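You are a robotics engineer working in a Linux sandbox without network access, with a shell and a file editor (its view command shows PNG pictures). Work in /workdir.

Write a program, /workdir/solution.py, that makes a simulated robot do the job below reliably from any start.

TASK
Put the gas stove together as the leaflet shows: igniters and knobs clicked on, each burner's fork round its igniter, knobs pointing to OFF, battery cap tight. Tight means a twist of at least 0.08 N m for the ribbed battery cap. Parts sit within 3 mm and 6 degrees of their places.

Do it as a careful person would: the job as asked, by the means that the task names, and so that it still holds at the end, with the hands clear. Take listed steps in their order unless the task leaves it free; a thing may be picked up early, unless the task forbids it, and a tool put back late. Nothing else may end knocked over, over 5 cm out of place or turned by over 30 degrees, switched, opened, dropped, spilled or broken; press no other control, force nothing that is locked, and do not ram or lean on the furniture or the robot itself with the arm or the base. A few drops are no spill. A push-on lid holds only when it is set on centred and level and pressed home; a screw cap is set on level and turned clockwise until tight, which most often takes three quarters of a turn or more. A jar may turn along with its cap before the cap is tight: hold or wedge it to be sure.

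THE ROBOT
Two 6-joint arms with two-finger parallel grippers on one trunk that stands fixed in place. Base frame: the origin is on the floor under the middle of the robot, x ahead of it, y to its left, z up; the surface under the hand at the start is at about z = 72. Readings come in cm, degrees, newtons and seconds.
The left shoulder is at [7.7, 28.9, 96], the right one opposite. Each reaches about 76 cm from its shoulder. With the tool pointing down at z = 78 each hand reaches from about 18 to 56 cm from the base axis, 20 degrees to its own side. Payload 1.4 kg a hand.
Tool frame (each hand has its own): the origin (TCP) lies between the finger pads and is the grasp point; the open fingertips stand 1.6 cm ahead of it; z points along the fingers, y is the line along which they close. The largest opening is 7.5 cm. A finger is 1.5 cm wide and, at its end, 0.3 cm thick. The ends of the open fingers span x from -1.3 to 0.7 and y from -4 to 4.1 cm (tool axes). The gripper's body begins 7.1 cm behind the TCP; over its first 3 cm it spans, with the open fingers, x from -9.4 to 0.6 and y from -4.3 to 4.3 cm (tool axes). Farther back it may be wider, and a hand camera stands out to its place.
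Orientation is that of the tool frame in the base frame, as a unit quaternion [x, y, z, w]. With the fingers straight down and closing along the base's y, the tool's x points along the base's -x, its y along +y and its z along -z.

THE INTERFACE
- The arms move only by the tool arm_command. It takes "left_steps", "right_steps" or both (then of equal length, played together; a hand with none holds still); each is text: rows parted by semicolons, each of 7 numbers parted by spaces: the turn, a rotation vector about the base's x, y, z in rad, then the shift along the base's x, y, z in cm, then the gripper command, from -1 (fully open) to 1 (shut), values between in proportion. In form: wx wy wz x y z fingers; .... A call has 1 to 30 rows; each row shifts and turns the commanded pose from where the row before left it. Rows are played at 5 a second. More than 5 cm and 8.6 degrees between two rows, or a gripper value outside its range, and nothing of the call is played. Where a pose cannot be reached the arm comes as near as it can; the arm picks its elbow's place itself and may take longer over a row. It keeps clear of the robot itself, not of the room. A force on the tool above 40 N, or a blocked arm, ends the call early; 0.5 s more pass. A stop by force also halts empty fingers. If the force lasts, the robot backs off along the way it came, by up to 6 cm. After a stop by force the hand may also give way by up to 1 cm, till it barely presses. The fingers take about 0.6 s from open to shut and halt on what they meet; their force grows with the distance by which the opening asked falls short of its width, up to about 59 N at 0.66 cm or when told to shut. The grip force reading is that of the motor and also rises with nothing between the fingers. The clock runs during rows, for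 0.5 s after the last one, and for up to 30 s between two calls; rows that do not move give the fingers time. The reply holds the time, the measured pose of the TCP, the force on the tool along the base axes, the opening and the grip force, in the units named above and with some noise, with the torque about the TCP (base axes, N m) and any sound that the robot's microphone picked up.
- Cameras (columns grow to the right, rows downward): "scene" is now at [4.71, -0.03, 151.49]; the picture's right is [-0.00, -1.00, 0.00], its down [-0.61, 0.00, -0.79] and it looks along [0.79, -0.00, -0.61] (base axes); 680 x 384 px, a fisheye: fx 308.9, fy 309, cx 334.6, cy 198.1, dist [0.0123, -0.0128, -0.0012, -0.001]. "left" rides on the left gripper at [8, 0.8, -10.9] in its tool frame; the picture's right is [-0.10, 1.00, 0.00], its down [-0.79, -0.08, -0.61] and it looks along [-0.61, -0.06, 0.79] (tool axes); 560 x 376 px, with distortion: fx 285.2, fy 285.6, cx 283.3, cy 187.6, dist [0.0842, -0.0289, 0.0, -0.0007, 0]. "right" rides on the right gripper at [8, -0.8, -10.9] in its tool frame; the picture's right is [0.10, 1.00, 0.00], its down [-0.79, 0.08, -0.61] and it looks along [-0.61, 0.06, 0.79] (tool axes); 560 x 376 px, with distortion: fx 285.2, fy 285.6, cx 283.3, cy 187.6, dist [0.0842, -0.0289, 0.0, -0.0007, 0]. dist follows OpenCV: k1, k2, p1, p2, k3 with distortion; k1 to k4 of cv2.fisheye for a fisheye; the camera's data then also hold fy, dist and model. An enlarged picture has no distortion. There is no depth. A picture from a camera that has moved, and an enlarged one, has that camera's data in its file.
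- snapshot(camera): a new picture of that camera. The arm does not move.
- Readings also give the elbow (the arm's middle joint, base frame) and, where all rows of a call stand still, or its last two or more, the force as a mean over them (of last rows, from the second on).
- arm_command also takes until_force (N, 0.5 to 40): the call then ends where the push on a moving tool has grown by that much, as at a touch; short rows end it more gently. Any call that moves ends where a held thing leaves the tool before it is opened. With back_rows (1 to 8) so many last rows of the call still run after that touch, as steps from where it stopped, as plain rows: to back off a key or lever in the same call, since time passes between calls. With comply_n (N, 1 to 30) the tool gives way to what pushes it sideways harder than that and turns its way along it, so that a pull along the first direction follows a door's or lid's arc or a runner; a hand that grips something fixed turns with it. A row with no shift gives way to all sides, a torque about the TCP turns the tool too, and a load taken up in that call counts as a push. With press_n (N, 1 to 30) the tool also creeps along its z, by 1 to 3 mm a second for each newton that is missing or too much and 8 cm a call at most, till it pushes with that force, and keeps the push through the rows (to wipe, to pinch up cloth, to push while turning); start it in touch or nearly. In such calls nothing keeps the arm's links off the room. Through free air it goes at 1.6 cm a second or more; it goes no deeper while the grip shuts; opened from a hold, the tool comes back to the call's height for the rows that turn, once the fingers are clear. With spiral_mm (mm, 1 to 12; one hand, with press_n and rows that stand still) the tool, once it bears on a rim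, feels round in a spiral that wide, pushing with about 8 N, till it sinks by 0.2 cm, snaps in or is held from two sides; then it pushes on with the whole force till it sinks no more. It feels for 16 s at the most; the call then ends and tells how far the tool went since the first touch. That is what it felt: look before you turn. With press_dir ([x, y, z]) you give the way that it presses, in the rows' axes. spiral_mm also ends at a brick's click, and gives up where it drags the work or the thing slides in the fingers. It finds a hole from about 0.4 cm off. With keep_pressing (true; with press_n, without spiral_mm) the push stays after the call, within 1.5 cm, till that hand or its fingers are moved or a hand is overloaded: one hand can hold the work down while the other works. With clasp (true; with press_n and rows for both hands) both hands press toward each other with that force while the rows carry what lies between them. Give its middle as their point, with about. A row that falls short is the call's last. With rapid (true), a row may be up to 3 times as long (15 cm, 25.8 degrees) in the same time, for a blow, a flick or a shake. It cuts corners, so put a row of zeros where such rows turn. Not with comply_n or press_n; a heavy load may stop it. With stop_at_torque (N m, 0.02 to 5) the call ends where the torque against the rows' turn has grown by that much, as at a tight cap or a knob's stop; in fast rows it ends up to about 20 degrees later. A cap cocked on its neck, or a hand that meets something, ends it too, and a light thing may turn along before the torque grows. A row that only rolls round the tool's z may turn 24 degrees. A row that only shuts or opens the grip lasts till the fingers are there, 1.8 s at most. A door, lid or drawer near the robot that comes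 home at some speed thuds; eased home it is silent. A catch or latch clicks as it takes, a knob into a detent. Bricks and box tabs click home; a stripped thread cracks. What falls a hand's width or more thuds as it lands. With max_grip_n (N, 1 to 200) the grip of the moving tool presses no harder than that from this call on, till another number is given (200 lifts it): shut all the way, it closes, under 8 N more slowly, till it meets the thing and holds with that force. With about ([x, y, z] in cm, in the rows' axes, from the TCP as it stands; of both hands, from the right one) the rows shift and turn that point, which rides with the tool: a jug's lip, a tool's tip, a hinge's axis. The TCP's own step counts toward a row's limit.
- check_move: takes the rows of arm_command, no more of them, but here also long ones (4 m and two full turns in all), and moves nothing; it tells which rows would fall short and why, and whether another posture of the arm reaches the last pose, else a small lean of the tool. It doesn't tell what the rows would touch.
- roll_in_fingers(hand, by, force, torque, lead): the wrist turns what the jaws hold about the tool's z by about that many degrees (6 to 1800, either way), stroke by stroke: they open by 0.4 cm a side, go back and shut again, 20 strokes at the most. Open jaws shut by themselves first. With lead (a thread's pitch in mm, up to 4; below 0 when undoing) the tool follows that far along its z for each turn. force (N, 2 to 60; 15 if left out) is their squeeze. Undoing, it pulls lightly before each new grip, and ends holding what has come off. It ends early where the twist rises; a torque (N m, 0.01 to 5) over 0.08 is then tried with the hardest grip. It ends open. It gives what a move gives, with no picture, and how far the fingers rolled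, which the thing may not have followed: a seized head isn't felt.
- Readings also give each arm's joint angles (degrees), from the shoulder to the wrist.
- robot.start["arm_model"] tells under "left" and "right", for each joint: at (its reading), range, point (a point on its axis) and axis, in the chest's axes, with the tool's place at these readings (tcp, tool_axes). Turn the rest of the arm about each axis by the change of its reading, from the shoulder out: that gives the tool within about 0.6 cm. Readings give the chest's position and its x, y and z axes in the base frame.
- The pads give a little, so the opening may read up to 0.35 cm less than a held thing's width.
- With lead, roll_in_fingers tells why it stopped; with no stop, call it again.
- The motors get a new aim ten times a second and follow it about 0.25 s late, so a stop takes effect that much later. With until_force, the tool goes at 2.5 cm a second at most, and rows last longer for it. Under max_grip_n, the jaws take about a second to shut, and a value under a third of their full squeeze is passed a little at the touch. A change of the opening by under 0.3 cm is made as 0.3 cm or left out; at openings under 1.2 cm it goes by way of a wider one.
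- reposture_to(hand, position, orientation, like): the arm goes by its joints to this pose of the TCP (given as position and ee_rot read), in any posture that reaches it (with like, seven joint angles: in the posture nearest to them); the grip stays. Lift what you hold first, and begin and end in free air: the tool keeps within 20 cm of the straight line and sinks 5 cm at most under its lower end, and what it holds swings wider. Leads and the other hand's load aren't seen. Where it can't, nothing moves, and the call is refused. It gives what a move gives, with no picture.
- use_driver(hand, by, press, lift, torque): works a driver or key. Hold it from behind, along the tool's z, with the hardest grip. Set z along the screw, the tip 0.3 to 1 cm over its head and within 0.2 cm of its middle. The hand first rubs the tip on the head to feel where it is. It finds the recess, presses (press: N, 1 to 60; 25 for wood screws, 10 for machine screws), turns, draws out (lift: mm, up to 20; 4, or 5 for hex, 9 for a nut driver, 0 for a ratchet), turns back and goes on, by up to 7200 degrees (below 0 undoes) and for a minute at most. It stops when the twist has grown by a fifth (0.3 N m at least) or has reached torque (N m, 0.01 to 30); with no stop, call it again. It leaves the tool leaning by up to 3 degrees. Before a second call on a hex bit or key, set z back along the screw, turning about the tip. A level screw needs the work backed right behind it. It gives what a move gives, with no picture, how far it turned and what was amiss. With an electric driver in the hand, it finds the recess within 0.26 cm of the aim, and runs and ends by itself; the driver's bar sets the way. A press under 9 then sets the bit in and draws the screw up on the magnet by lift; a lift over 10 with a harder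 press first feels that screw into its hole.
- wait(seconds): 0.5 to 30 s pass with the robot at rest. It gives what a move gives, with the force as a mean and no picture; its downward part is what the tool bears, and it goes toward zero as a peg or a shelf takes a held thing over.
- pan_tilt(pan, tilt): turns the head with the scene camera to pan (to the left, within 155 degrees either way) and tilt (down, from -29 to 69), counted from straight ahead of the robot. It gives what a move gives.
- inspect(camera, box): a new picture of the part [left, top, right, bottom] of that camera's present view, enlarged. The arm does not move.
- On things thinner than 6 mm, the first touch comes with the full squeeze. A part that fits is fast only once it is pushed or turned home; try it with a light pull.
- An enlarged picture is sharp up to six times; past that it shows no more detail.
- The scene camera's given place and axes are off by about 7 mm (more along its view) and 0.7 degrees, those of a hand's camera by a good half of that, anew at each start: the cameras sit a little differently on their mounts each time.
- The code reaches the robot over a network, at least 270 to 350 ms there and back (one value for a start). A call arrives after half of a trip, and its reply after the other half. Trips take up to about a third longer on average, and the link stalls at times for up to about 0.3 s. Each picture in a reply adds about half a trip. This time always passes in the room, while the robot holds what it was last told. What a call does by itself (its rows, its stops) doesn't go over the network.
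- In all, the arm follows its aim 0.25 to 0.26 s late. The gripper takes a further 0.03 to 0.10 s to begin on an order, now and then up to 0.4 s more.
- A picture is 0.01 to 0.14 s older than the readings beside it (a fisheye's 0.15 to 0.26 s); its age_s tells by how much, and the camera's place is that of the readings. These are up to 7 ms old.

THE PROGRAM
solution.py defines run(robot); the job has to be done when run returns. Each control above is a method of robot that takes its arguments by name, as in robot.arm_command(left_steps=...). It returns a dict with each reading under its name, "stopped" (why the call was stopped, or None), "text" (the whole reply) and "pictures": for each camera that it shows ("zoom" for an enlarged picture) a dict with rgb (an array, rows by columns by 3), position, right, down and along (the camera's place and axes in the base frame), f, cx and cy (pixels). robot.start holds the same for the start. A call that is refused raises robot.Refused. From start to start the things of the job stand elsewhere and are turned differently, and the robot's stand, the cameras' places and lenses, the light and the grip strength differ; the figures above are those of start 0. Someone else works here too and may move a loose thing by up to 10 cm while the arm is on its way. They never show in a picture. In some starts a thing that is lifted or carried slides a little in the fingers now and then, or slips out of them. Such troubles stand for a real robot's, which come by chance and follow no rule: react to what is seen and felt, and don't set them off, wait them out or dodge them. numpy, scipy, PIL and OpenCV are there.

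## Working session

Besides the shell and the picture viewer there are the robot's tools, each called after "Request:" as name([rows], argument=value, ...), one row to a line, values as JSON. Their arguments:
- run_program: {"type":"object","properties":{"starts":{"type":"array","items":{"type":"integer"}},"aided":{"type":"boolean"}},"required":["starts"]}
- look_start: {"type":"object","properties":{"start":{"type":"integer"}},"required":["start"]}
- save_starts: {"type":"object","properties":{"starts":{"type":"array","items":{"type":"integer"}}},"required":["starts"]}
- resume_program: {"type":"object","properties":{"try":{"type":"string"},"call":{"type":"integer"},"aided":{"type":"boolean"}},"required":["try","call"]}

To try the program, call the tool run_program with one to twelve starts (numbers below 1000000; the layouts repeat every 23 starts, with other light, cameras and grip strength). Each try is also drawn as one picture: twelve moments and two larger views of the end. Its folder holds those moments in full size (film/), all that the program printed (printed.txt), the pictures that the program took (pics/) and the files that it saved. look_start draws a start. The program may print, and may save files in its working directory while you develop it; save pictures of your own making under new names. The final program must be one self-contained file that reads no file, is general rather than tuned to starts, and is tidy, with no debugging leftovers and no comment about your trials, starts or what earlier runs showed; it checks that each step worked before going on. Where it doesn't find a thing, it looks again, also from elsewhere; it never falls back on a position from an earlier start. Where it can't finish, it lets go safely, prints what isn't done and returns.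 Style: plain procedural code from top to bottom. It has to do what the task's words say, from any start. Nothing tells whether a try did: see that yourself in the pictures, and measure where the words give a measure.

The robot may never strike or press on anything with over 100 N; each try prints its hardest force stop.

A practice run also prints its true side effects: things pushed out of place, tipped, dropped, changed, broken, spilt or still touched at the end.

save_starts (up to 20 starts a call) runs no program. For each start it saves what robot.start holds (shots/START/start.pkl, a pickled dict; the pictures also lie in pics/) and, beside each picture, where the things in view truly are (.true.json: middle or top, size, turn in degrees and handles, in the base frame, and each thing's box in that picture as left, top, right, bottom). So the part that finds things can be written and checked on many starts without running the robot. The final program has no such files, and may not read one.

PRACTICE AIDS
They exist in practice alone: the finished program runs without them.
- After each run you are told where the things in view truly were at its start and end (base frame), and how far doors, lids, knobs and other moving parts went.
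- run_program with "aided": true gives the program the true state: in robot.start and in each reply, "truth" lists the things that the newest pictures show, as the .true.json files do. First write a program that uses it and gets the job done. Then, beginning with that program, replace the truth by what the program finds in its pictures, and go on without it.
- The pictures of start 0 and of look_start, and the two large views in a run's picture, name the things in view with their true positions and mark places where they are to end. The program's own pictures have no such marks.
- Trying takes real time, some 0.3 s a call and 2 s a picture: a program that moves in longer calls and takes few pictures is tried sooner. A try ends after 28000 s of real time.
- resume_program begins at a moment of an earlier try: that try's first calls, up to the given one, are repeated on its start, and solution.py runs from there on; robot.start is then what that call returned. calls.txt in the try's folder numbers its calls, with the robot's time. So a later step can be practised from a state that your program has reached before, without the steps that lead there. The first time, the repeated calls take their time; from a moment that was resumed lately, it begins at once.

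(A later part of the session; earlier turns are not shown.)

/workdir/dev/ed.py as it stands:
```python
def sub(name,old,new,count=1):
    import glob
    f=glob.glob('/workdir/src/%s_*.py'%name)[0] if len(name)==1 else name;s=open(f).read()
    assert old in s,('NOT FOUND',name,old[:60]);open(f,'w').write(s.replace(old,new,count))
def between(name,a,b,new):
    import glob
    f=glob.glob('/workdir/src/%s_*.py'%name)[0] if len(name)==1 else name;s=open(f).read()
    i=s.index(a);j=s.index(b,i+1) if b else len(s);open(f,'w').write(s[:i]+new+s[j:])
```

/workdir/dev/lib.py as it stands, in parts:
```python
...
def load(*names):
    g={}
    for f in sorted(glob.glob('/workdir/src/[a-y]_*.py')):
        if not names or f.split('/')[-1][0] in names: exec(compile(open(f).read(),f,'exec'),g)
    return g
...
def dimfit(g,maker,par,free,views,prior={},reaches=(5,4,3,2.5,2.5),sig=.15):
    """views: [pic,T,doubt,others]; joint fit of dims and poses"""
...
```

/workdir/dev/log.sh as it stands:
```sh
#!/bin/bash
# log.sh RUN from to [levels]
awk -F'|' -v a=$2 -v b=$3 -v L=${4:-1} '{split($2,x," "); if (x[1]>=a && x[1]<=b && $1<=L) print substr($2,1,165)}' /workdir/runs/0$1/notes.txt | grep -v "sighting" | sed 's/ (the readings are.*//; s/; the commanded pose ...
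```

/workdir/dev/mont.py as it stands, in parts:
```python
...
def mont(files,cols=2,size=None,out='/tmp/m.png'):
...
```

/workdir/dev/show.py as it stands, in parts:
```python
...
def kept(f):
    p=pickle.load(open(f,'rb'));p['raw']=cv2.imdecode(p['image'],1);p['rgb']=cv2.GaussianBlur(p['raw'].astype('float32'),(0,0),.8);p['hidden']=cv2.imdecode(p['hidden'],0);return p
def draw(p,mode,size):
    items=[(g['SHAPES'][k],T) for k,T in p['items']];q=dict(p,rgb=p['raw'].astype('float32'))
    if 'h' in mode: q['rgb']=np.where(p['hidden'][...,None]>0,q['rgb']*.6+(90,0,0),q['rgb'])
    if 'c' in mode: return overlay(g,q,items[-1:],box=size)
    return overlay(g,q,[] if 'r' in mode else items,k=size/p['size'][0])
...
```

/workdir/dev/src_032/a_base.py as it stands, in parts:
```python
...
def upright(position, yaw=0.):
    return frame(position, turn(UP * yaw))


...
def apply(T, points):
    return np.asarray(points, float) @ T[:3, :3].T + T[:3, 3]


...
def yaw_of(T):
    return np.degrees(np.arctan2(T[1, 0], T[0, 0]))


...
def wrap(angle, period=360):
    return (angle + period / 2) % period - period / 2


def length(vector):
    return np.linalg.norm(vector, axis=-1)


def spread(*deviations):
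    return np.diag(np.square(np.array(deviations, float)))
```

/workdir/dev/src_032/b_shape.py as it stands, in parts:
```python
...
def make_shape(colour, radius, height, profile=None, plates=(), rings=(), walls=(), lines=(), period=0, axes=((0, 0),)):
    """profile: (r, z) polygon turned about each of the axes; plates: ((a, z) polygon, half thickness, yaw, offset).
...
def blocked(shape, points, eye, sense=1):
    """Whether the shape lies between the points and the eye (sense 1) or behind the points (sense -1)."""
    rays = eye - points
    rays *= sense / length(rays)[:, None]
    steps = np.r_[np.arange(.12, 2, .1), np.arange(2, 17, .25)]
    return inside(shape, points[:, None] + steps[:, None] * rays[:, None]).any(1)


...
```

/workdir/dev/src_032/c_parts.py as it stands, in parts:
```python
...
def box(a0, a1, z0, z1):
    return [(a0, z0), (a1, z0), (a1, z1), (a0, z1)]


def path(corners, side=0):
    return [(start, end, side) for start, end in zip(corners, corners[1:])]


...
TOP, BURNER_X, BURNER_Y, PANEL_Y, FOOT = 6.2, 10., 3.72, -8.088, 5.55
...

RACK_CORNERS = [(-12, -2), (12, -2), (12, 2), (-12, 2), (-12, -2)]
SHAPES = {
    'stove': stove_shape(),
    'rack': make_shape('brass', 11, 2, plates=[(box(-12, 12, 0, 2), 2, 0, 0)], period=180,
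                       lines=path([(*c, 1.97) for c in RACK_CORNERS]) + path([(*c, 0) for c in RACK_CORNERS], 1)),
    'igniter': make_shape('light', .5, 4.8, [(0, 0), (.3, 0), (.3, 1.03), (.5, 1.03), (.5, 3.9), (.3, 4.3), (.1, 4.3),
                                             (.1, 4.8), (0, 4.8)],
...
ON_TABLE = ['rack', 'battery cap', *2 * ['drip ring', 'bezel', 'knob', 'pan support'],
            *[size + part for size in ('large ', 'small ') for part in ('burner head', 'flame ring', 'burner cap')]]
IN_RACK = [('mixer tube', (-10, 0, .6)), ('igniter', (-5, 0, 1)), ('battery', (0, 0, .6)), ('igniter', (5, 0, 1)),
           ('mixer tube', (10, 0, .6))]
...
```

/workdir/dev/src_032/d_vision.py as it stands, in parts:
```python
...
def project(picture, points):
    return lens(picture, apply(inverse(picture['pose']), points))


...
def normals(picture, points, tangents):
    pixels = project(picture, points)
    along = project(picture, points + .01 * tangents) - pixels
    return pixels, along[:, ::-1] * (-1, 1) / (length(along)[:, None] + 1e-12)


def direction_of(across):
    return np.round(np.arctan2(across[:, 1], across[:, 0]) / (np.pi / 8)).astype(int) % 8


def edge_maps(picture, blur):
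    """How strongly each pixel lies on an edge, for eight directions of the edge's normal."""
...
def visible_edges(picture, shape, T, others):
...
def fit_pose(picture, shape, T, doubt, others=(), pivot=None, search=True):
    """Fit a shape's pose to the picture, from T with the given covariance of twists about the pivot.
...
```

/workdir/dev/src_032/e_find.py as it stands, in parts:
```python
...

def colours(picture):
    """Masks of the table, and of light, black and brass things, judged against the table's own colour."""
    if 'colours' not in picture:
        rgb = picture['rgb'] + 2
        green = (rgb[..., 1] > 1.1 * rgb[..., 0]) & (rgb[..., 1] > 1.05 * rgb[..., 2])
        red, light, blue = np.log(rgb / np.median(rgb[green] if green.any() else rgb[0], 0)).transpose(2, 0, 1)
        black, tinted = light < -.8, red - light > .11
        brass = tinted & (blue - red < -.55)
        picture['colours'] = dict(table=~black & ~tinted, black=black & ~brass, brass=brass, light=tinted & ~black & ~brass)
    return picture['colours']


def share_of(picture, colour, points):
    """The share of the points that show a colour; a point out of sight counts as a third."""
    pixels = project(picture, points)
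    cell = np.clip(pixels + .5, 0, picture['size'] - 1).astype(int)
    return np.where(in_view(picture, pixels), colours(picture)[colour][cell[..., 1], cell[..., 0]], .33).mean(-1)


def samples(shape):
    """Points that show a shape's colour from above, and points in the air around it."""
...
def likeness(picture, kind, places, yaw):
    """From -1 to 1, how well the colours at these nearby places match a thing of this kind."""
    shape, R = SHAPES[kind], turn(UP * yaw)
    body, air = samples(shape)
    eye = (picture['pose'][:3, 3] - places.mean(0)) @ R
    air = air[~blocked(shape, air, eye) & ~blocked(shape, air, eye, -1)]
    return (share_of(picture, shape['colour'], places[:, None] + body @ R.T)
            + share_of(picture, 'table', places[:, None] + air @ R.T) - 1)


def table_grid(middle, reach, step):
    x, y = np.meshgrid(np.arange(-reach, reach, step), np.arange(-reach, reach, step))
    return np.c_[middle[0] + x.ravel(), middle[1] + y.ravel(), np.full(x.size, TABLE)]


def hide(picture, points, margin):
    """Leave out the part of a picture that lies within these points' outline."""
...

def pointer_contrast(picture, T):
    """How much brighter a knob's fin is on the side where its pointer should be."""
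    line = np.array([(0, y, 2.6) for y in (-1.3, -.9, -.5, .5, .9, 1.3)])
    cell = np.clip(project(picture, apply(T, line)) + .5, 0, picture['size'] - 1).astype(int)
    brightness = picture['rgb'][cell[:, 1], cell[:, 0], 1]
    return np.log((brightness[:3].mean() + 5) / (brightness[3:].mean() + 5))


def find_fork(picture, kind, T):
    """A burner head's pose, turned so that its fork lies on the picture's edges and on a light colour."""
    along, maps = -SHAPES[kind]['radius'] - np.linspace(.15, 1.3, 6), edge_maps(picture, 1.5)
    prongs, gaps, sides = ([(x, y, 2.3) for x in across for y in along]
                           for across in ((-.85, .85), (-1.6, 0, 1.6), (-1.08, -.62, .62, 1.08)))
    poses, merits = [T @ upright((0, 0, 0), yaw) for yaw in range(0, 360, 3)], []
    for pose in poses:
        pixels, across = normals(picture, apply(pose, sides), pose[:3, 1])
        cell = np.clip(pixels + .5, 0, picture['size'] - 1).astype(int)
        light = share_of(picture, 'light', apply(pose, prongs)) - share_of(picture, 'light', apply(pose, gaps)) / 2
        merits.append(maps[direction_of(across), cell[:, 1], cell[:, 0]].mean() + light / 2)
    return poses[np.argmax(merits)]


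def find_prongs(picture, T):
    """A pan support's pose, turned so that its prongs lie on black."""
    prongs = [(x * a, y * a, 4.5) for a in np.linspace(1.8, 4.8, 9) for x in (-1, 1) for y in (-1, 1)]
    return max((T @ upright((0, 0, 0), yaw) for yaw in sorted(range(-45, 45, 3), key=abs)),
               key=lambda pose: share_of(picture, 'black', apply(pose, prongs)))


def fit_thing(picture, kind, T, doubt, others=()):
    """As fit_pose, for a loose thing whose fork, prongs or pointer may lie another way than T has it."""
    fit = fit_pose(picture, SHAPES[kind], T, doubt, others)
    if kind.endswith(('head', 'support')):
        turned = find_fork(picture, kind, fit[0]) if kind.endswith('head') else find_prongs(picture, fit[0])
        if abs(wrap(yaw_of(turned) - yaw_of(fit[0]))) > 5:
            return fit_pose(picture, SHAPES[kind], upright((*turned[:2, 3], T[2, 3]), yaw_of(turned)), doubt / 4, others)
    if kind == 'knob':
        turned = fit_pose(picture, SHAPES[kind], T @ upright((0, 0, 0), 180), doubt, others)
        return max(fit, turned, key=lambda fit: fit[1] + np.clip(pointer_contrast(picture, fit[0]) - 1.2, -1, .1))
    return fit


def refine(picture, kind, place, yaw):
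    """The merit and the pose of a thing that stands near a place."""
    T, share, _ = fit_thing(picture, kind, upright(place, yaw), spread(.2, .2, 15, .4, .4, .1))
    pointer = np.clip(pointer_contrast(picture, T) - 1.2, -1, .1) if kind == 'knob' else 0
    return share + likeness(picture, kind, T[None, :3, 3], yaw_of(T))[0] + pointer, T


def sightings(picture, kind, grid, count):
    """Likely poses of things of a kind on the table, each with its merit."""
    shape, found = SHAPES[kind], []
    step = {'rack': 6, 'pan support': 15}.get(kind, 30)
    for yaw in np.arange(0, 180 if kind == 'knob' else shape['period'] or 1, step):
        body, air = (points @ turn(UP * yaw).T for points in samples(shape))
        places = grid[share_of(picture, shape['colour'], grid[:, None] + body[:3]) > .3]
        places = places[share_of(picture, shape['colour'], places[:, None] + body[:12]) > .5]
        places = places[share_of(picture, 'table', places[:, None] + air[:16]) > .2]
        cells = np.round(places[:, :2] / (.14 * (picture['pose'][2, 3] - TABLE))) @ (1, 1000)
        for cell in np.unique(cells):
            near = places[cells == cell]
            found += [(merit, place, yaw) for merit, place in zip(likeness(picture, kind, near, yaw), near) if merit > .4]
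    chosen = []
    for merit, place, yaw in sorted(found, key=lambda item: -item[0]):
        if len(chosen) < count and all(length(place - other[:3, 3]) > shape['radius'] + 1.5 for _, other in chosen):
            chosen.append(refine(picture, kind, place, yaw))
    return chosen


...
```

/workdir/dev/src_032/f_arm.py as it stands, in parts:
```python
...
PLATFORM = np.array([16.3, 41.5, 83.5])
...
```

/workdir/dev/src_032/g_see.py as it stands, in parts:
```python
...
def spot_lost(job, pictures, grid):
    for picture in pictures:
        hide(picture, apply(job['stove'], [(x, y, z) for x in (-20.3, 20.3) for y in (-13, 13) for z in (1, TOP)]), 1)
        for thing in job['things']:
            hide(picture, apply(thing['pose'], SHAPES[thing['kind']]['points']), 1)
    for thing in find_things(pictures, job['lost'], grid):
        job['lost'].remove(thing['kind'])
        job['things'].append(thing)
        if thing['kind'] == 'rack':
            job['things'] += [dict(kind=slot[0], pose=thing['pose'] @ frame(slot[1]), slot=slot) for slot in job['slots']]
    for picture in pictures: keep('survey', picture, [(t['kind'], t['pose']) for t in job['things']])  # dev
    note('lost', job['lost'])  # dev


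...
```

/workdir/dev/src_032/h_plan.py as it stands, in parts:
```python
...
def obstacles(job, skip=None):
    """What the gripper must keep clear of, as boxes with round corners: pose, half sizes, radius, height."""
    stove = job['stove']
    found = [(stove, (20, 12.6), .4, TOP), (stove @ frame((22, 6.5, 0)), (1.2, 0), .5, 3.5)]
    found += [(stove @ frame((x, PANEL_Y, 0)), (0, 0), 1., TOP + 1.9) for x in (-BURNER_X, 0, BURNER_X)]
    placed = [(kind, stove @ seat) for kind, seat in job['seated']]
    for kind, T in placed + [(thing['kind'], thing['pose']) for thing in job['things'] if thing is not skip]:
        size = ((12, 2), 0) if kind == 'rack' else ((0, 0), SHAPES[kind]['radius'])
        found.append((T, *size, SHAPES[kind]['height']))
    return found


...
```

View /tmp/m.png

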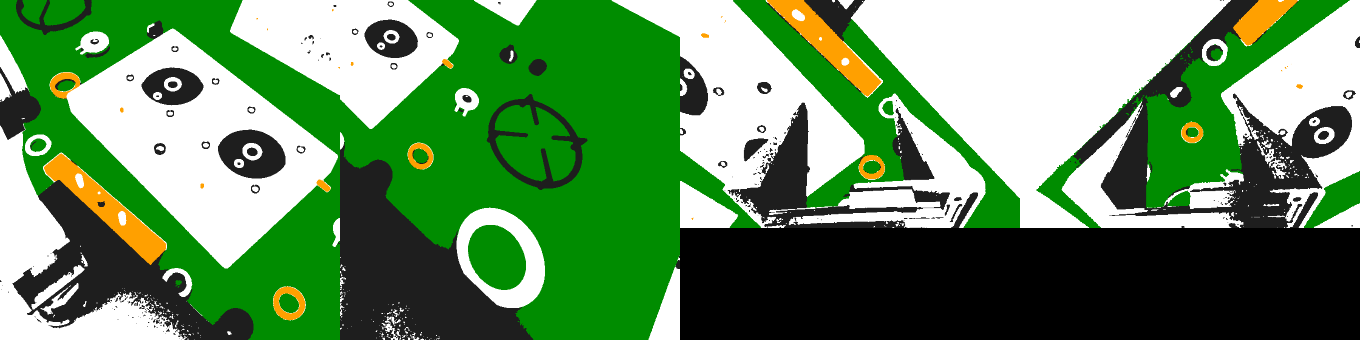

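```bash
cd /workdir/dev; cat > t31.py <<'E'
from show import *
g=load('a','b','c','d','e','f','g');globals().update({k:v for k,v in g.items() if not k.startswith('__')})
g['note']=lambda *a,level=0:0
p=kept('/workdir/runs/032_start10/k0013_3.pkl');p['hidden'][:]=0
for kind,pl in (('drip ring',(25.9,-8.3,72)),):
    grid=table_grid(pl,2,.4);l=likeness(p,kind,grid,0);k=l.argmax();print(l[k],grid[k]);sh=SHAPES[kind];body,air=samples(sh)
    eye=p['pose'][:3,3]-grid[k];air=air[~blocked(sh, air, eye) & ~blocked(sh, air, eye, -1)]
    print(len(body),len(air),share_of(p,'light',grid[k]+body),share_of(p,'table',grid[k]+air))
    im=p['raw'][...,::-1].copy()
    for P,c in((body,(0,0,255)),(air,(255,0,0))):
        for u in project(p,P+grid[k]): cv2.circle(im,tuple(u.astype(int).tolist()),2,c,-1)
    mont([im],1)
E
python t31.py; grep -h "sighting drip\|sighting rack" ../runs/032_start[268]/notes.txt ../runs/027_start[45]/notes.txt | head -30
```

```text
0.4742857142857142 [26.3 -8.3 72. ]
70 50 0.9142857142857143 0.56
2|13 sighting drip ring 1.53 [37.13,-27.53,72.] -2.46 True
2|13 sighting drip ring 1.39 [38.76,66.17,71.97] -0.20 True
2|13 sighting rack 1.39 [35.45,19.35,72.] 84.04 True
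2|13 sighting drip ring 1.55 [41.13,52.83,71.99] 1.34 True
2|13 sighting drip ring 1.40 [42.87,-43.64,72.01] -0.25 True
2|13 sighting rack 1.39 [38.44,5.8,71.97] 109.96 True
2|13 sighting drip ring 1.51 [40.09,51.17,72.] -0.27 True
2|13 sighting drip ring 1.46 [38.49,-41.16,72.02] -3.13 True
2|13 sighting rack 1.46 [35.83,7.8,71.98] 80.21 True
2|13 sighting drip ring 1.60 [44.22,47.22,72.] -0.82 True
2|13 sighting drip ring 1.43 [39.74,-41.54,72.] -0.20 True
2|13 sighting rack 1.41 [40.28,3.69,71.99] 87.61 True
2|13 sighting drip ring 1.51 [41.5,51.35,72.] -4.91 True
2|13 sighting drip ring 1.51 [41.01,-38.12,72.01] -0.70 True
2|13 sighting rack 1.29 [43.89,-1.46,72.01] 87.45 True
```

View /tmp/m.png

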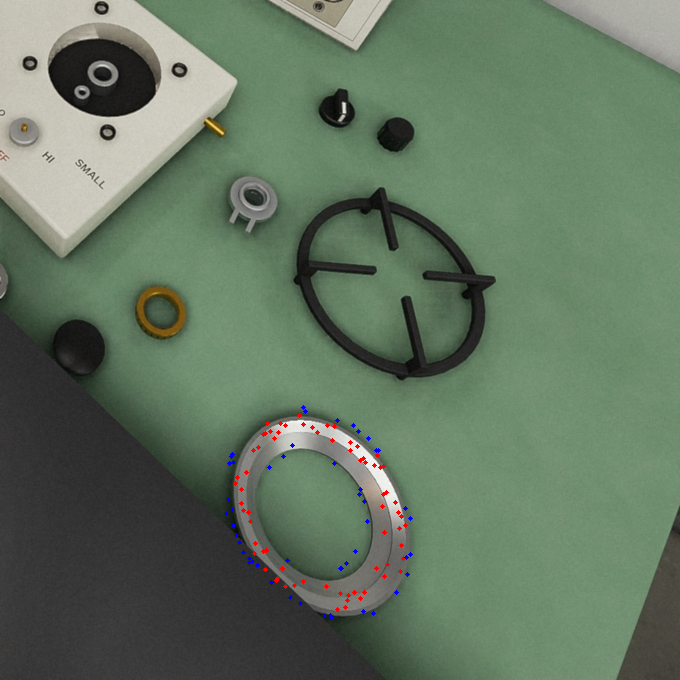

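```bash
cd /workdir/dev; python - <<'E'
from ed import *
between('e','def colours(picture):','def share_of','''def colours(picture):
    """How far each pixel looks like the table, and like light, black and brass things, judged against the table's
    own colour. What is dark and has the table's tint may be a shadow or a black thing."""
    if 'colours' not in picture:
        rgb = picture['rgb'] + 2
        green = (rgb[..., 1] > 1.1 * rgb[..., 0]) & (rgb[..., 1] > 1.05 * rgb[..., 2])
        red, light, blue = np.log(rgb / np.median(rgb[green] if green.any() else rgb[0], 0)).transpose(2, 0, 1)
        dark, tinted = light < -.8, red - light > .11
        brass = tinted & (blue - red < -.55)
        picture['colours'] = dict(table=~tinted * np.where(dark, .6, 1), black=(dark & ~brass) * np.where(tinted, 1, .7),
                                  brass=brass, light=tinted & ~dark & ~brass)
    return picture['colours']


''')
sub('e','''    return (share_of(picture, shape['colour'], places[:, None] + body @ R.T)
            + share_of(picture, 'table', places[:, None] + air @ R.T) - 1)
''','''    body, air = (places[:, None] + points @ R.T for points in (body, air))
    around = share_of(picture, 'table', air) - share_of(picture, shape['colour'], air)
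    return share_of(picture, shape['colour'], body) + (around - 1) / 2
''')
sub('e',"""        places = places[share_of(picture, 'table', places[:, None] + air[:16]) > .2]
""","""        places = places[share_of(picture, 'table', places[:, None] + air[:30]) > .15]
""")
between('e','def pointer_contrast','def find_fork','''def pointer_merit(picture, T):
    """Below zero unless a knob's fin is plainly brighter on the side where its pointer should be."""
    line = np.array([(0, y, 2.6) for y in (-1.3, -.9, -.5, .5, .9, 1.3)])
    cell = np.clip(project(picture, apply(T, line)) + .5, 0, picture['size'] - 1).astype(int)
    brightness = picture['rgb'][cell[:, 1], cell[:, 0], 1]
    return np.clip(np.log((brightness[:3].mean() + 5) / (brightness[3:].mean() + 5)) - 1.2, -1, .1)


def find_fin(picture, T):
    """A knob's pose, turned so that its fin lies on the picture's edges and its pointer on a bright line."""
    poses, merits, maps = [T @ upright((0, 0, 0), yaw) for yaw in range(0, 360, 8)], [], edge_maps(picture, 2)
    for pose in poses:
        pixels, across = normals(picture, *visible_edges(picture, SHAPES['knob'], pose, ()))
        cell = np.clip(pixels + .5, 0, picture['size'] - 1).astype(int)
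        merits.append(maps[direction_of(across), cell[:, 1], cell[:, 0]].mean() + pointer_merit(picture, pose) / 8)
    return poses[np.argmax(merits)]


''')
between('e','def fit_thing','def sightings','''def fit_thing(picture, kind, T, doubt, others=()):
    """As fit_pose, for a loose thing whose fork, prongs or pointer may lie another way than T has it."""
    fit = fit_pose(picture, SHAPES[kind], T, doubt, others)
    if kind.endswith(('head', 'support', 'knob')) and fit[1] > 0:
        turned = (find_fin(picture, fit[0]) if kind == 'knob' else
                  find_fork(picture, kind, fit[0]) if kind.endswith('head') else find_prongs(picture, fit[0]))
        if abs(wrap(yaw_of(turned) - yaw_of(fit[0]))) > 5:
            again = fit_pose(picture, SHAPES[kind], upright((*turned[:2, 3], T[2, 3]), yaw_of(turned)),
                             doubt / 4 + spread(0, 0, 3, 0, 0, 0), others)
            return max(again, fit, key=lambda fit: fit[1] + pointer_merit(picture, fit[0])) if kind == 'knob' else again
    return fit


def refine(picture, kind, place, yaw):
    """The merit and the pose of a thing that stands near a place."""
    T, share, _ = fit_thing(picture, kind, upright(place, yaw), spread(.2, .2, 15, .4, .4, .1))
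    return share + likeness(picture, kind, T[None, :3, 3], yaw_of(T))[0] + (kind == 'knob') * pointer_merit(picture, T), T


''')
sub('g','''        hide(picture, apply(job['stove'], [(x, y, z) for x in (-20.3, 20.3) for y in (-13, 13) for z in (1, TOP)]), 1)
''','''        hide(picture, apply(job['stove'], [(x, y, z) for x in (-20.3, 20.3) for y in (-13, 13) for z in (1, TOP)]), 1)
        hide(picture, [PLATFORM * (x, y, z) for x in (0, .5, 1) for y in np.linspace(-1, 1, 21) for z in (.96, 1)], 1)
''')
E
cat > t32.py <<'E'
from show import *
import makers,os
g=load('a','b','c','d','e','f','g');globals().update({k:v for k,v in g.items() if not k.startswith('__')})
N=[];g['note']=lambda *a,level=0:N.append(a);g['keep']=lambda *a:0
def sets():
    for d in sorted(glob.glob('/workdir/runs/0[2-9]*_start*')):
        fs=sorted(glob.glob(d+'/k0013_*.pkl')+glob.glob(d+'/k0012_*.pkl')+glob.glob(d+'/k0011_*.pkl'));st=sorted(glob.glob(d+'/state*'))
        if len(fs)==3 and st and int(d.split('/')[-1][:3])>=24: yield d.split('/')[-1],[kept(f) for f in fs],pickle.load(open(st[0],'rb'))['stove']
ims=[]
for name,ps,S in sets():
    if sys.argv[1:] and not any(a in name for a in sys.argv[1:]): continue
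    for p in ps:p['hidden'][:]=0
    N.clear();t=time.time();job=dict(stove=S,things=[],lost=list(ON_TABLE),slots=IN_RACK);spot_lost(job,ps,table_grid(S[:3,3],70,.45));t=time.time()-t;th=job['things'];N.pop()
    print(name,'lost',job['lost'],'t',round(t),'other',sorted([(round(float(a[2]),2),a[1],a[3][:2].round().tolist()) for a in N if all(length(a[3]-x['pose'][:3,3])>2.5 or x['kind']!=a[1] for x in th)])[-2:],'lowest',sorted((round(float(a[2]),2),a[1]) for a in N if a[5] and a[2]>1.1)[:3],'knobs',[(round(a[2],2),round(a[4])) for a in N if a[1]=='knob' and a[5] and a[2]>1.1],flush=True)
    for p in ps:p['items']=[(x['kind'],x['pose']) for x in th];ims.append(draw(p,'h',450))
mont(ims[-6:],3)
E
python t32.py 032_start10 032_start2
```

```text
032_start10 lost ['drip ring', 'bezel', 'large burner cap'] t 27 other [(1.28, 'small burner head', [21.0, 58.0]), (1.3, 'battery cap', [57.0, 64.0])] lowest [(1.15, 'rack'), (1.33, 'large flame ring'), (1.47, 'drip ring')] knobs [(np.float64(1.79), -97), (np.float64(1.78), -59)]
032_start2 lost [] t 27 other [(1.2, 'small burner head', [32.0, 41.0]), (1.23, 'battery cap', [63.0, -13.0])] lowest [(1.55, 'drip ring'), (1.57, 'drip ring'), (1.59, 'rack')] knobs [(np.float64(1.79), -30), (np.float64(1.79), -153)]
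```

View /tmp/m.png

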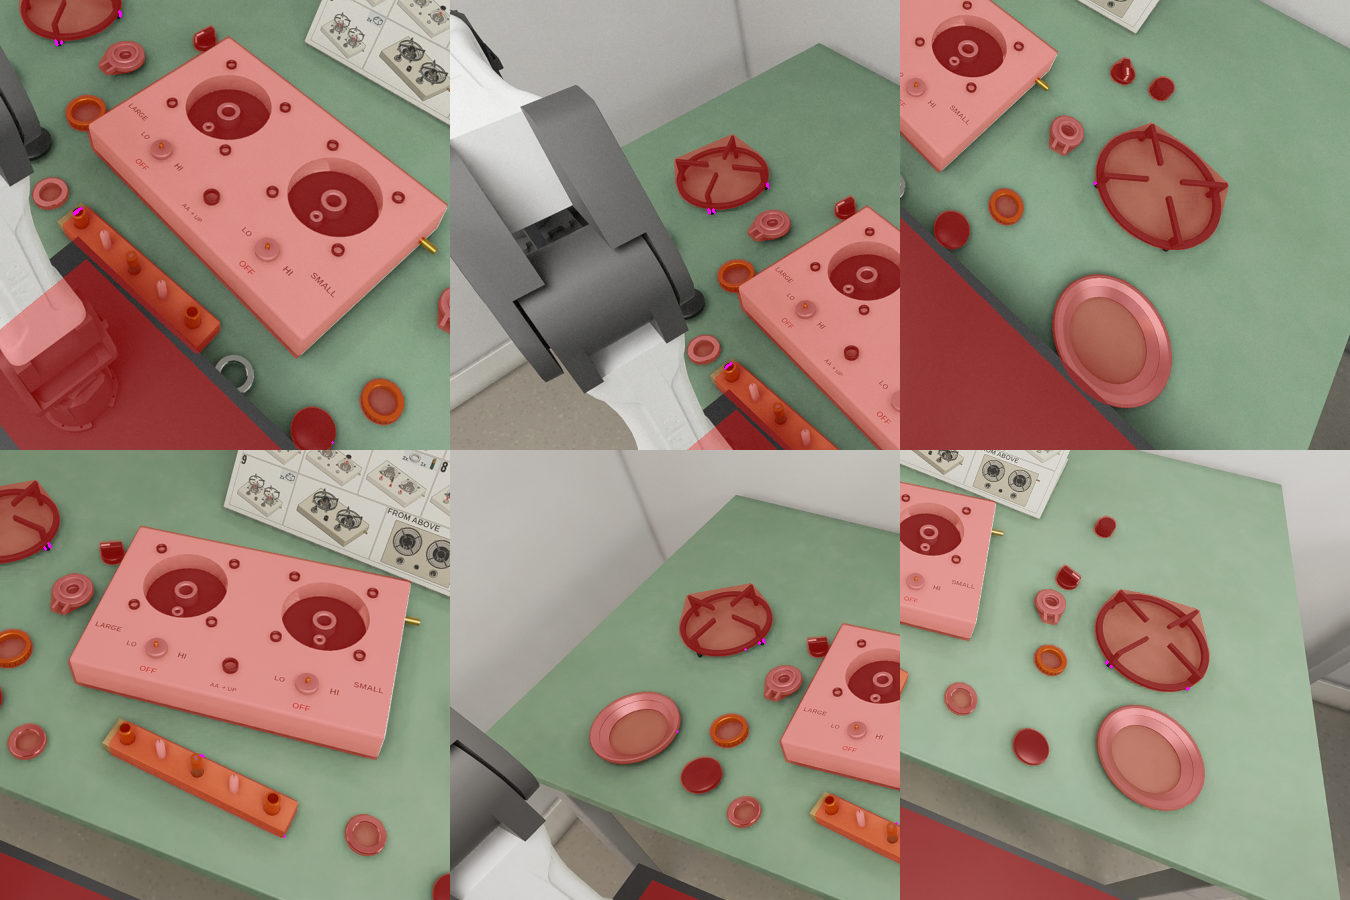

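```bash
cd /workdir/dev; python - <<'E'
from ed import *
sub('g',"for z in (.96, 1)], 1)","for z in (1, 1.07)], 1)")
E
cat > t33.py <<'E'
from show import *
g=load('a','b','c','d','e','f','g');globals().update({k:v for k,v in g.items() if not k.startswith('__')})
g['note']=lambda *a,level=0:0
def rack(L,W,H):
    C=[(-L,-W),(L,-W),(L,W),(-L,W),(-L,-W)]
    return make_shape('brass', 11, H, plates=[(box(-L, L, 0, H), W, 0, 0)], period=180,lines=path([(*c, H-.03) for c in C]) + path([(*c, 0) for c in C], 1))
views=[]
for d in ('032_start2','032_start6','032_start8','027_start4','027_start5'):
    p=kept(sorted(glob.glob(f'/workdir/runs/{d}/k0013_*.pkl'))[0]);T=[T for k,T in p['items'] if k=='rack'][0];p['hidden'][:]=0
    v=[[p,T,spread(.01,.01,3,.6,.6,.01),()]];par=dict(L=11.7,W=2,H=2)
    x=dimfit(g,rack,par,['L','W','H'],v,reaches=(9,7,5,3,2.5),sig=.3);print(d,v[0][1][:3,3].round(2))
E
python t33.py
```

```text
  rms [0.22] L=11.784(42) W=2.034(16) H=0.152(73)
032_start2 [36.19 19.25 72.  ]
  rms [0.19] L=12.063(40) W=2.032(15) H=0.125(63)
032_start6 [39.25  6.12 71.97]
  rms [0.21] L=12.062(45) W=2.036(15) H=0.137(68)
032_start8 [36.62  7.75 71.99]
  rms [0.18] L=12.030(40) W=2.033(16) H=0.120(61)
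027_start4 [41.21  3.53 71.99]
  rms [0.07] L=11.746(40) W=2.006(17) H=1.972(58)
027_start5 [43.89 -1.7  72.01]
```

```bash
cd /workdir/dev; sed -i "s/\['L','W','H'\]/['L']/; s/reaches=(9,7,5,3,2.5)/reaches=(6,4,3,2.5)/" t33.py; python t33.py; python - <<'E'
from show import *
ims=[]
for d in ('032_start2','032_start6','032_start8','027_start4'):
    p=kept(sorted(glob.glob(f'/workdir/runs/{d}/k0013_*.pkl'))[0]);p['items']=[(k,T) for k,T in p['items'] if k=='rack'];p['hidden'][:]=0;ims.append(draw(p,'c',660)[150:510])
mont(ims,2)
E
```

```text
  rms [0.11] L=11.562(41)
032_start2 [35.4  18.92 72.  ]
  rms [0.1] L=11.773(37)
032_start6 [38.38  5.97 71.97]
  rms [0.06] L=11.811(43)
032_start8 [35.81  7.64 71.98]
  rms [0.09] L=11.743(37)
027_start4 [40.27  3.46 71.99]
  rms [0.08] L=11.743(40)
027_start5 [43.88 -1.69 72.01]
```

View /tmp/m.png

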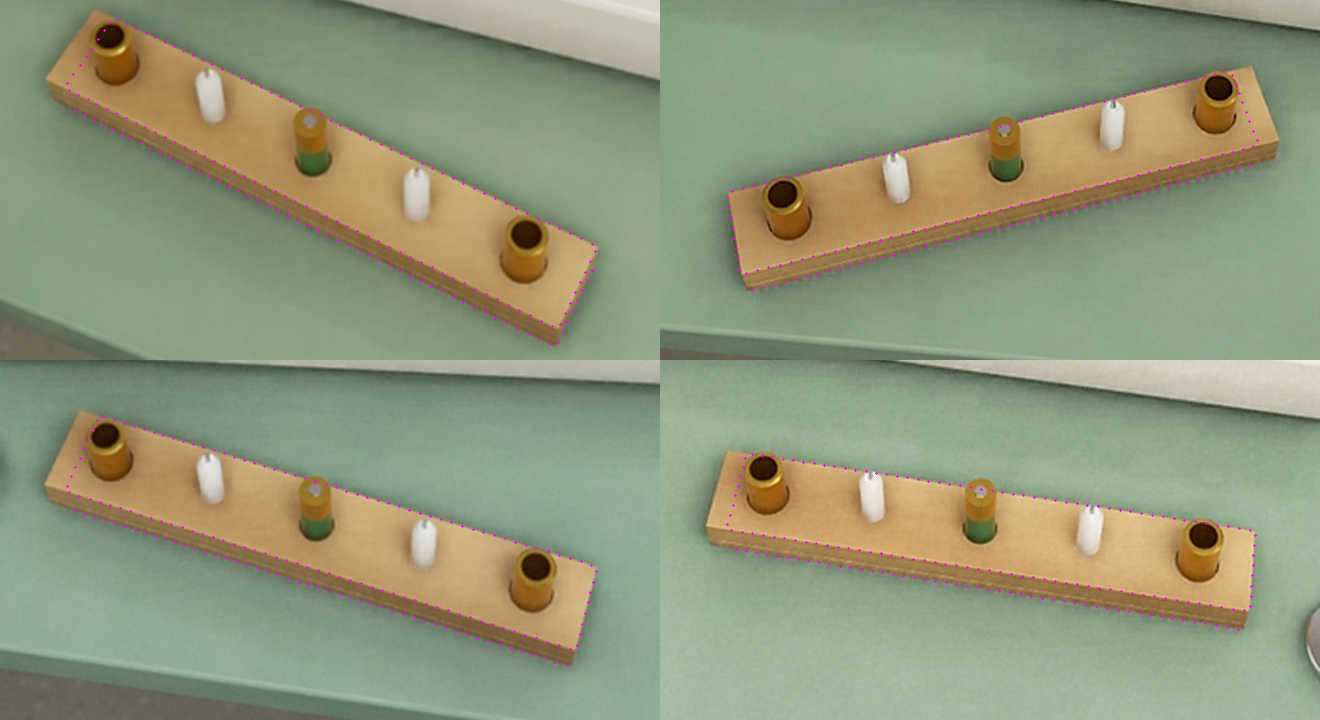

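```bash
cd /workdir/dev; sed -i "s/\['L'\]/['L','W','H']/; s/L=11.7,W=2,H=2/L=12.5,W=2,H=1.8/; s/reaches=(6,4,3,2.5)/reaches=(3,3,2.5,2.5)/; s/v=\[\[p,T,/T=fit_pose(p,rack(12.5,2,1.8),T,spread(.01,.01,2,.6,.6,.01))[0];v=[[p,T,/" t33.py; python t33.py
```

```text
  rms [0.12] L=12.505(35) W=2.002(15) H=1.908(72)
032_start2 [35.53 19.88 72.  ]
  rms [0.27] L=12.513(36) W=1.998(15) H=1.817(67)
032_start6 [38.7   5.31 71.97]
  rms [0.06] L=12.498(35) W=1.997(14) H=1.982(64)
032_start8 [35.93  8.32 71.99]
  rms [0.05] L=12.482(36) W=1.993(15) H=1.976(59)
027_start4 [40.3   4.19 71.99]
  rms [0.06] L=12.493(34) W=2.007(16) H=1.967(56)
027_start5 [43.93 -0.95 72.01]
```

```bash
cd /workdir/dev; python - <<'E'
from ed import *
sub('c','RACK_CORNERS = [(-12, -2), (12, -2), (12, 2), (-12, 2), (-12, -2)]','RACK_CORNERS = [(-12.5, -2), (12.5, -2), (12.5, 2), (-12.5, 2), (-12.5, -2)]')
sub('c','box(-12, 12, 0, 2)','box(-12.5, 12.5, 0, 2)')
sub('h','((12, 2), 0)','((12.5, 2), 0)')
E
(python t32.py 032 024_start0 024_start1 > /tmp/a.txt &  python t32.py 027 024_start3 024_start7 > /tmp/b.txt; wait); cat /tmp/a.txt /tmp/b.txt | sed 's/np.float64//g'; ./log.sh 32_start10 352 402 1 | grep -v "stove 0"
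```

```text
024_start0 lost [] t 33 other [(1.33, 'small burner head', [35.0, 23.0]), (1.36, 'small burner head', [39.0, -14.0])] lowest [(1.44, 'rack'), (1.59, 'small burner head'), (1.62, 'drip ring')] knobs [((1.79), -120), ((1.74), -68)]
024_start1 lost [] t 31 other [(1.42, 'battery cap', [75.0, -22.0]), (1.42, 'battery cap', [75.0, -22.0])] lowest [(1.54, 'rack'), (1.59, 'drip ring'), (1.61, 'bezel')] knobs [((1.9), -162), ((1.71), -55)]
032_start10 lost ['drip ring', 'bezel', 'large burner cap'] t 25 other [(1.28, 'small burner head', [21.0, 58.0]), (1.3, 'battery cap', [57.0, 64.0])] lowest [(1.33, 'large flame ring'), (1.46, 'rack'), (1.47, 'drip ring')] knobs [((1.79), -97), ((1.78), -59)]
032_start2 lost [] t 28 other [(1.2, 'small burner head', [32.0, 41.0]), (1.23, 'battery cap', [63.0, -13.0])] lowest [(1.47, 'rack'), (1.55, 'drip ring'), (1.57, 'drip ring')] knobs [((1.79), -30), ((1.79), -153)]
032_start6 lost [] t 31 other [(1.33, 'small burner cap', [78.0, -29.0]), (1.36, 'battery cap', [68.0, 32.0])] lowest [(1.52, 'rack'), (1.6, 'drip ring'), (1.61, 'drip ring')] knobs [((1.8), -43), ((1.79), -122)]
032_start8 lost [] t 31 other [(1.34, 'battery cap', [71.0, 36.0]), (1.44, 'small burner head', [36.0, 25.0])] lowest [(1.51, 'rack'), (1.55, 'drip ring'), (1.61, 'drip ring')] knobs [((1.86), -28), ((1.76), -115)]
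024_start3 lost [] t 31 other [(1.27, 'battery cap', [69.0, -24.0]), (1.35, 'battery cap', [72.0, 37.0])] lowest [(1.53, 'drip ring'), (1.54, 'rack'), (1.58, 'bezel')] knobs [((1.85), -120), ((1.82), -37)]
024_start7 lost [] t 31 other [(1.27, 'battery cap', [69.0, 29.0]), (1.29, 'small burner head', [35.0, 26.0])] lowest [(1.54, 'drip ring'), (1.6, 'drip ring'), (1.64, 'large burner head')] knobs [((1.82), -119), ((1.79), -81)]
027_start10 lost ['drip ring', 'bezel', 'large burner cap'] t 25 other [(1.27, 'small burner head', [21.0, 58.0]), (1.27, 'small burner head', [21.0, 58.0])] lowest [(1.3, 'large flame ring'), (1.46, 'rack'), (1.49, 'drip ring')] knobs [((1.78), -59), ((1.71), -97)]
027_start2 lost [] t 28 other [(1.26, 'small burner head', [32.0, 41.0]), (1.27, 'small burner head', [32.0, 41.0])] lowest [(1.49, 'rack'), (1.54, 'drip ring'), (1.58, 'drip ring')] knobs [((1.81), -154), ((1.79), -30)]
027_start4 lost [] t 30 other [(1.31, 'small burner head', [42.0, 23.0]), (1.34, 'small burner head', [42.0, 23.0])] lowest [(1.53, 'rack'), (1.57, 'drip ring'), (1.6, 'drip ring')] knobs [((1.89), -20), ((1.79), -106)]
027_start5 lost [] t 33 other [(1.27, 'battery cap', [75.0, 28.0]), (1.33, 'battery cap', [75.0, 28.0])] lowest [(1.41, 'rack'), (1.56, 'drip ring'), (1.63, 'drip ring')] knobs [((1.98), -21), ((1.87), -133)]
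352 seated drip ring 0.63 [-1.01,-0.47,-0.82,-0.06,-0.,-0.01]
352    truth TRUE-EST z 0.00 tilt 0
352 ==  6 large burner head -1 t 1026
352 plan large burner head False 25.54 left 20.00
356 thing large burner head 0.72 [-0.09,0.05,0.63,-0.22,0.35,0.07] 0.06
358 thing large burner head 0.70 [0.11,-0.05,-0.06,-0.01,0.01,-0.02] 0.04
361 down [0.9,0.5,-0.,0.04,-0.12,0.05] [-3.9,-2.5,5.]
363 gripped 5.60 [0.47,0.23,-0.25,-0.06,0.28,0.03] gap 0.01
366 held 0.67 [0.39,0.19,-1.06,0.11,-0.01,0.]
366 held 0.66 [0.35,0.2,-1.07,0.05,-0.02,0.08]
366 held 0.65 [0.38,0.21,-1.09,0.06,-0.02,0.08]
372    aimed off [0.39,-0.02,3.33] turn [1.28,-1.32,0.13] F [2.,1.,-2.] w 5.60 
374    entered off [-0.5,0.07,1.21] turn [1.46,1.57,0.16] F [-2.,0.,1.] w 5.60 
375    lowered off [-0.97,0.02,0.05] turn [1.44,2.29,0.23] F [-2.,-0.,5.] w 5.60 
380 seated large burner head 0.35 [2.08,4.88,-2.57,-0.2,-0.15,-0.65]
380    truth TRUE-EST z -0.06 tilt 8
383 seated large burner head 0.35 [1.05,7.42,-3.36,-0.23,-0.15,-1.02]
383    truth TRUE-EST z -0.06 tilt 8
388 SETBACK the large burner head does not sit right
392 STOP stopped in row 4 (left hand): the held thing left the tool
392 SETBACK stopped in row 4 (left hand): the held thing left the tool
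399 plan large burner head False 25.49 left 20.00
401 thing large burner head 0.16 [-0.05,-0.05,-65.86,0.26,0.06,0.01] 0.06
402 thing large burner head 0.26 [-0.05,-0.04,-140.6,2.61,-5.17,0.] 0.04
402 SETBACK the large burner head is not where it was
```

```bash
cd /workdir/dev; ./log.sh 32_start10 1089 1225 1 | grep -v "^[0-9]* stove 0" | cut -c1-140; ./log.sh 32_start10 1480 1545 1 | grep -v "^[0-9]* stove 0"| cut -c1-140
```

```text
1089 seated large burner cap 0.44 [4.22,-1.29,1.59,0.03,-0.,0.12]
1089    truth TRUE-EST z -1.01 tilt 26
1089 ==  11 small burner cap 1 t 3118
1089 plan small burner cap False 19.86 left 17.00
1091 thing small burner cap 0.82 [0.07,0.04,-0.,-0.16,0.27,0.05] 0.05
1093 thing small burner cap 0.89 [0.13,0.1,0.,0.13,0.12,0.02] 0.07
1095 down [0.33,-0.82,-0.48,0.07,-0.17,0.16] [0.1,1.7,9.8]
1097 gripped 4.58 [-0.34,-0.29,-0.17,0.1,0.38,0.04] gap 0.10
1100 held 0.93 [-0.34,0.69,-0.05,0.11,0.01,0.04]
1105    aimed off [0.45,-0.,1.48] turn [0.58,-1.67,-0.13] F [3.,0.,0.] w 4.58 
1107    entered off [0.38,0.06,0.74] turn [0.75,-1.04,-0.19] F [-4.,1.,7.] w 4.58 
1112 seated small burner cap 0.91 [5.17,-1.58,-1.44,-0.04,0.23,0.75]
1112    truth TRUE-EST z 0.39 tilt 12
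1115 seated small burner cap 0.92 [1.64,-1.52,1.03,-0.06,0.2,0.68]
1115    truth TRUE-EST z 0.39 tilt 12
1119 SETBACK the small burner cap does not sit right
1124 held 0.73 [0.55,-0.69,0.17,0.35,0.01,0.12]
1124 held 0.90 [-0.49,-7.78,1.03,0.26,0.01,0.26]
1129 SETBACK the small burner cap has slid in the fingers
1136 plan small burner cap False 31.95 left 23.00
1138 thing small burner cap 0.90 [-0.03,-0.,-0.,-0.32,0.18,0.03] 0.10
1140 thing small burner cap 0.91 [0.02,0.11,0.,-0.04,-0.04,0.01] 0.11
1143 STOP stopped in row 4 (left hand): the force on the tool passed its limit at 40 N
1143 SETBACK stopped in row 4 (left hand): the force on the tool passed its limit at 40 N
1150 plan small burner cap False 31.98 left 23.00
1152 thing small burner cap 0.85 [-0.05,-0.01,-0.,0.,-0.04,0.03] 0.14
1154 thing small burner cap 0.87 [-0.08,0.02,-0.,0.01,0.,-0.] 0.14
1155 down [-0.07,-0.35,0.06,0.11,-0.02,0.06] [-0.1,1.1,9.6]
1157 gripped 4.59 [-0.04,-0.21,0.08,0.02,0.04,0.01] gap 0.08
1158 STOP stopped in row 6 (left hand): the held thing left the tool
1158 SETBACK stopped in row 6 (left hand): the held thing left the tool
1165 plan small burner cap False 32.01 left 23.00
1167 thing small burner cap 0.87 [0.03,0.08,-0.,-0.29,-0.5,0.01] 0.15
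1169 thing small burner cap 0.94 [0.19,0.18,-0.,0.,-0.07,0.01] 0.16
1171 down [0.21,-0.32,-0.57,-0.01,0.1,0.05] [0.8,0.8,9.8]
1173 gripped 4.58 [0.12,-0.09,-0.35,-0.11,0.09,-0.04] gap 0.05
1176 held 0.92 [-0.02,0.31,-0.07,0.13,0.01,0.06]
1183    aimed off [0.23,-0.02,1.05] turn [-0.13,-1.23,0.13] F [1.,0.,-1.] w 4.58 
1185    entered off [0.23,-0.,0.73] turn [0.03,-1.,0.03] F [-5.,-0.,5.] w 4.58 
1190 seated small burner cap 0.85 [-0.16,-0.16,0.29,-0.01,-0.37,-0.09]
1190    truth TRUE-EST z -0.01 tilt 0
1193 seated small burner cap 0.57 [1.1,0.84,-0.63,-0.05,-0.28,-0.63]
1193    truth TRUE-EST z -0.01 tilt 0
1200 SETBACK the small burner cap does not sit right
1205 held 0.64 [0.77,-0.55,0.35,0.44,0.02,0.19]
1205 held 0.61 [0.35,0.1,1.06,0.41,0.,0.23]
1205 held 0.61 [1.9,-0.3,0.93,0.41,0.01,0.23]
1209    aimed off [0.49,-0.07,1.64] turn [-0.12,-2.08,-0.33] F [-2.,0.,-2.] w 4.58 
1211    entered off [-0.24,0.13,0.78] turn [0.88,0.49,-0.74] F [-3.,1.,5.] w 4.59 
1213 held 0.80 [0.64,0.43,-0.06,0.05,0.,0.02]
1218    aimed off [0.31,-0.03,1.11] turn [-0.22,-1.27,-0.25] F [-2.,0.,-1.] w 4.58 
1220    entered off [-0.5,0.15,0.29] turn [0.62,1.33,-0.4] F [-4.,0.,4.] w 4.58 
1225 seated small burner cap 0.87 [-1.43,0.28,-2.58,-0.05,-0.31,0.]
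1225    truth TRUE-EST z -0.01 tilt 0
1225 ==  12 bezel -1 t 3416
1225 plan bezel False 1.52 left 0.00
1480 seated knob 0.80 [0.2,-0.72,0.52,-0.01,0.,0.05]
1480    truth 
1480 ==  17 battery cap 0 t 4213
1480 plan battery cap False 56.00 left 35.00
1482 thing battery cap 0.86 [0.08,-0.01,-0.,0.28,0.37,-0.05] -0.06
1484 thing battery cap 0.80 [-0.11,0.17,0.,0.06,0.01,-0.] -0.07
1485 down [0.44,0.4,0.29,-0.39,-0.09,-0.33] [-7.6,4.8,2.1]
1487 gripped 2.90 [0.35,-0.55,0.11,-0.44,0.22,-0.11] gap -0.34
1490 held 0.80 [0.11,0.25,-0.07,0.04,-0.,0.05]
1490 held 0.78 [0.1,0.28,-0.07,0.02,-0.01,0.08]
1490 held 0.77 [0.11,0.29,-0.09,0.01,-0.01,0.09]
1495 SETBACK the battery cap has slid in the fingers
1502 plan battery cap False 56.00 left 35.00
1504 thing battery cap 0.78 [-0.16,0.11,0.,0.06,-0.11,-0.02] -0.09
1506 thing battery cap 0.82 [-0.06,0.12,-0.,0.06,0.06,-0.04] -0.14
1507 down [0.33,0.32,-0.03,-0.17,0.07,-0.12] [-5.2,2.5,2.1]
1509 gripped 2.90 [0.16,-0.81,-0.11,-0.4,-0.01,-0.04] gap -0.25
1512 held 0.81 [0.13,0.29,-0.08,0.04,-0.01,0.01]
1517 SETBACK the battery cap has slid in the fingers
1524 plan battery cap False 46.69 left 30.00
1526 thing battery cap 0.83 [-0.14,0.09,0.,-0.01,-0.15,-0.01] -0.14
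1528 thing battery cap 0.83 [-0.05,0.1,0.,-0.04,-0.12,0.08] -0.06
1530 down [-0.04,-0.34,-0.18,0.11,0.02,0.46] [-1.6,1.6,2.]
1532 gripped 2.90 [0.09,0.19,-0.24,0.27,-0.06,0.33] gap 0.42
1535 held 0.77 [-0.37,0.53,0.22,0.08,-0.02,0.05]
1535 held 0.78 [-0.36,0.64,0.21,0.05,-0.02,0.09]
1535 held 0.78 [-0.45,0.81,0.25,0.05,-0.02,0.09]
1540    aimed off [0.52,-0.02,2.94] turn [-0.26,-1.58,0.04] F [1.,-2.,-1.] w 2.90 
1542    entered off [-0.71,-0.11,1.09] turn [-0.36,2.71,0.08] F [-1.,-1.,2.] w 2.90 
1544 held 0.80 [-0.02,0.13,0.01,-0.02,-0.,0.02]
```

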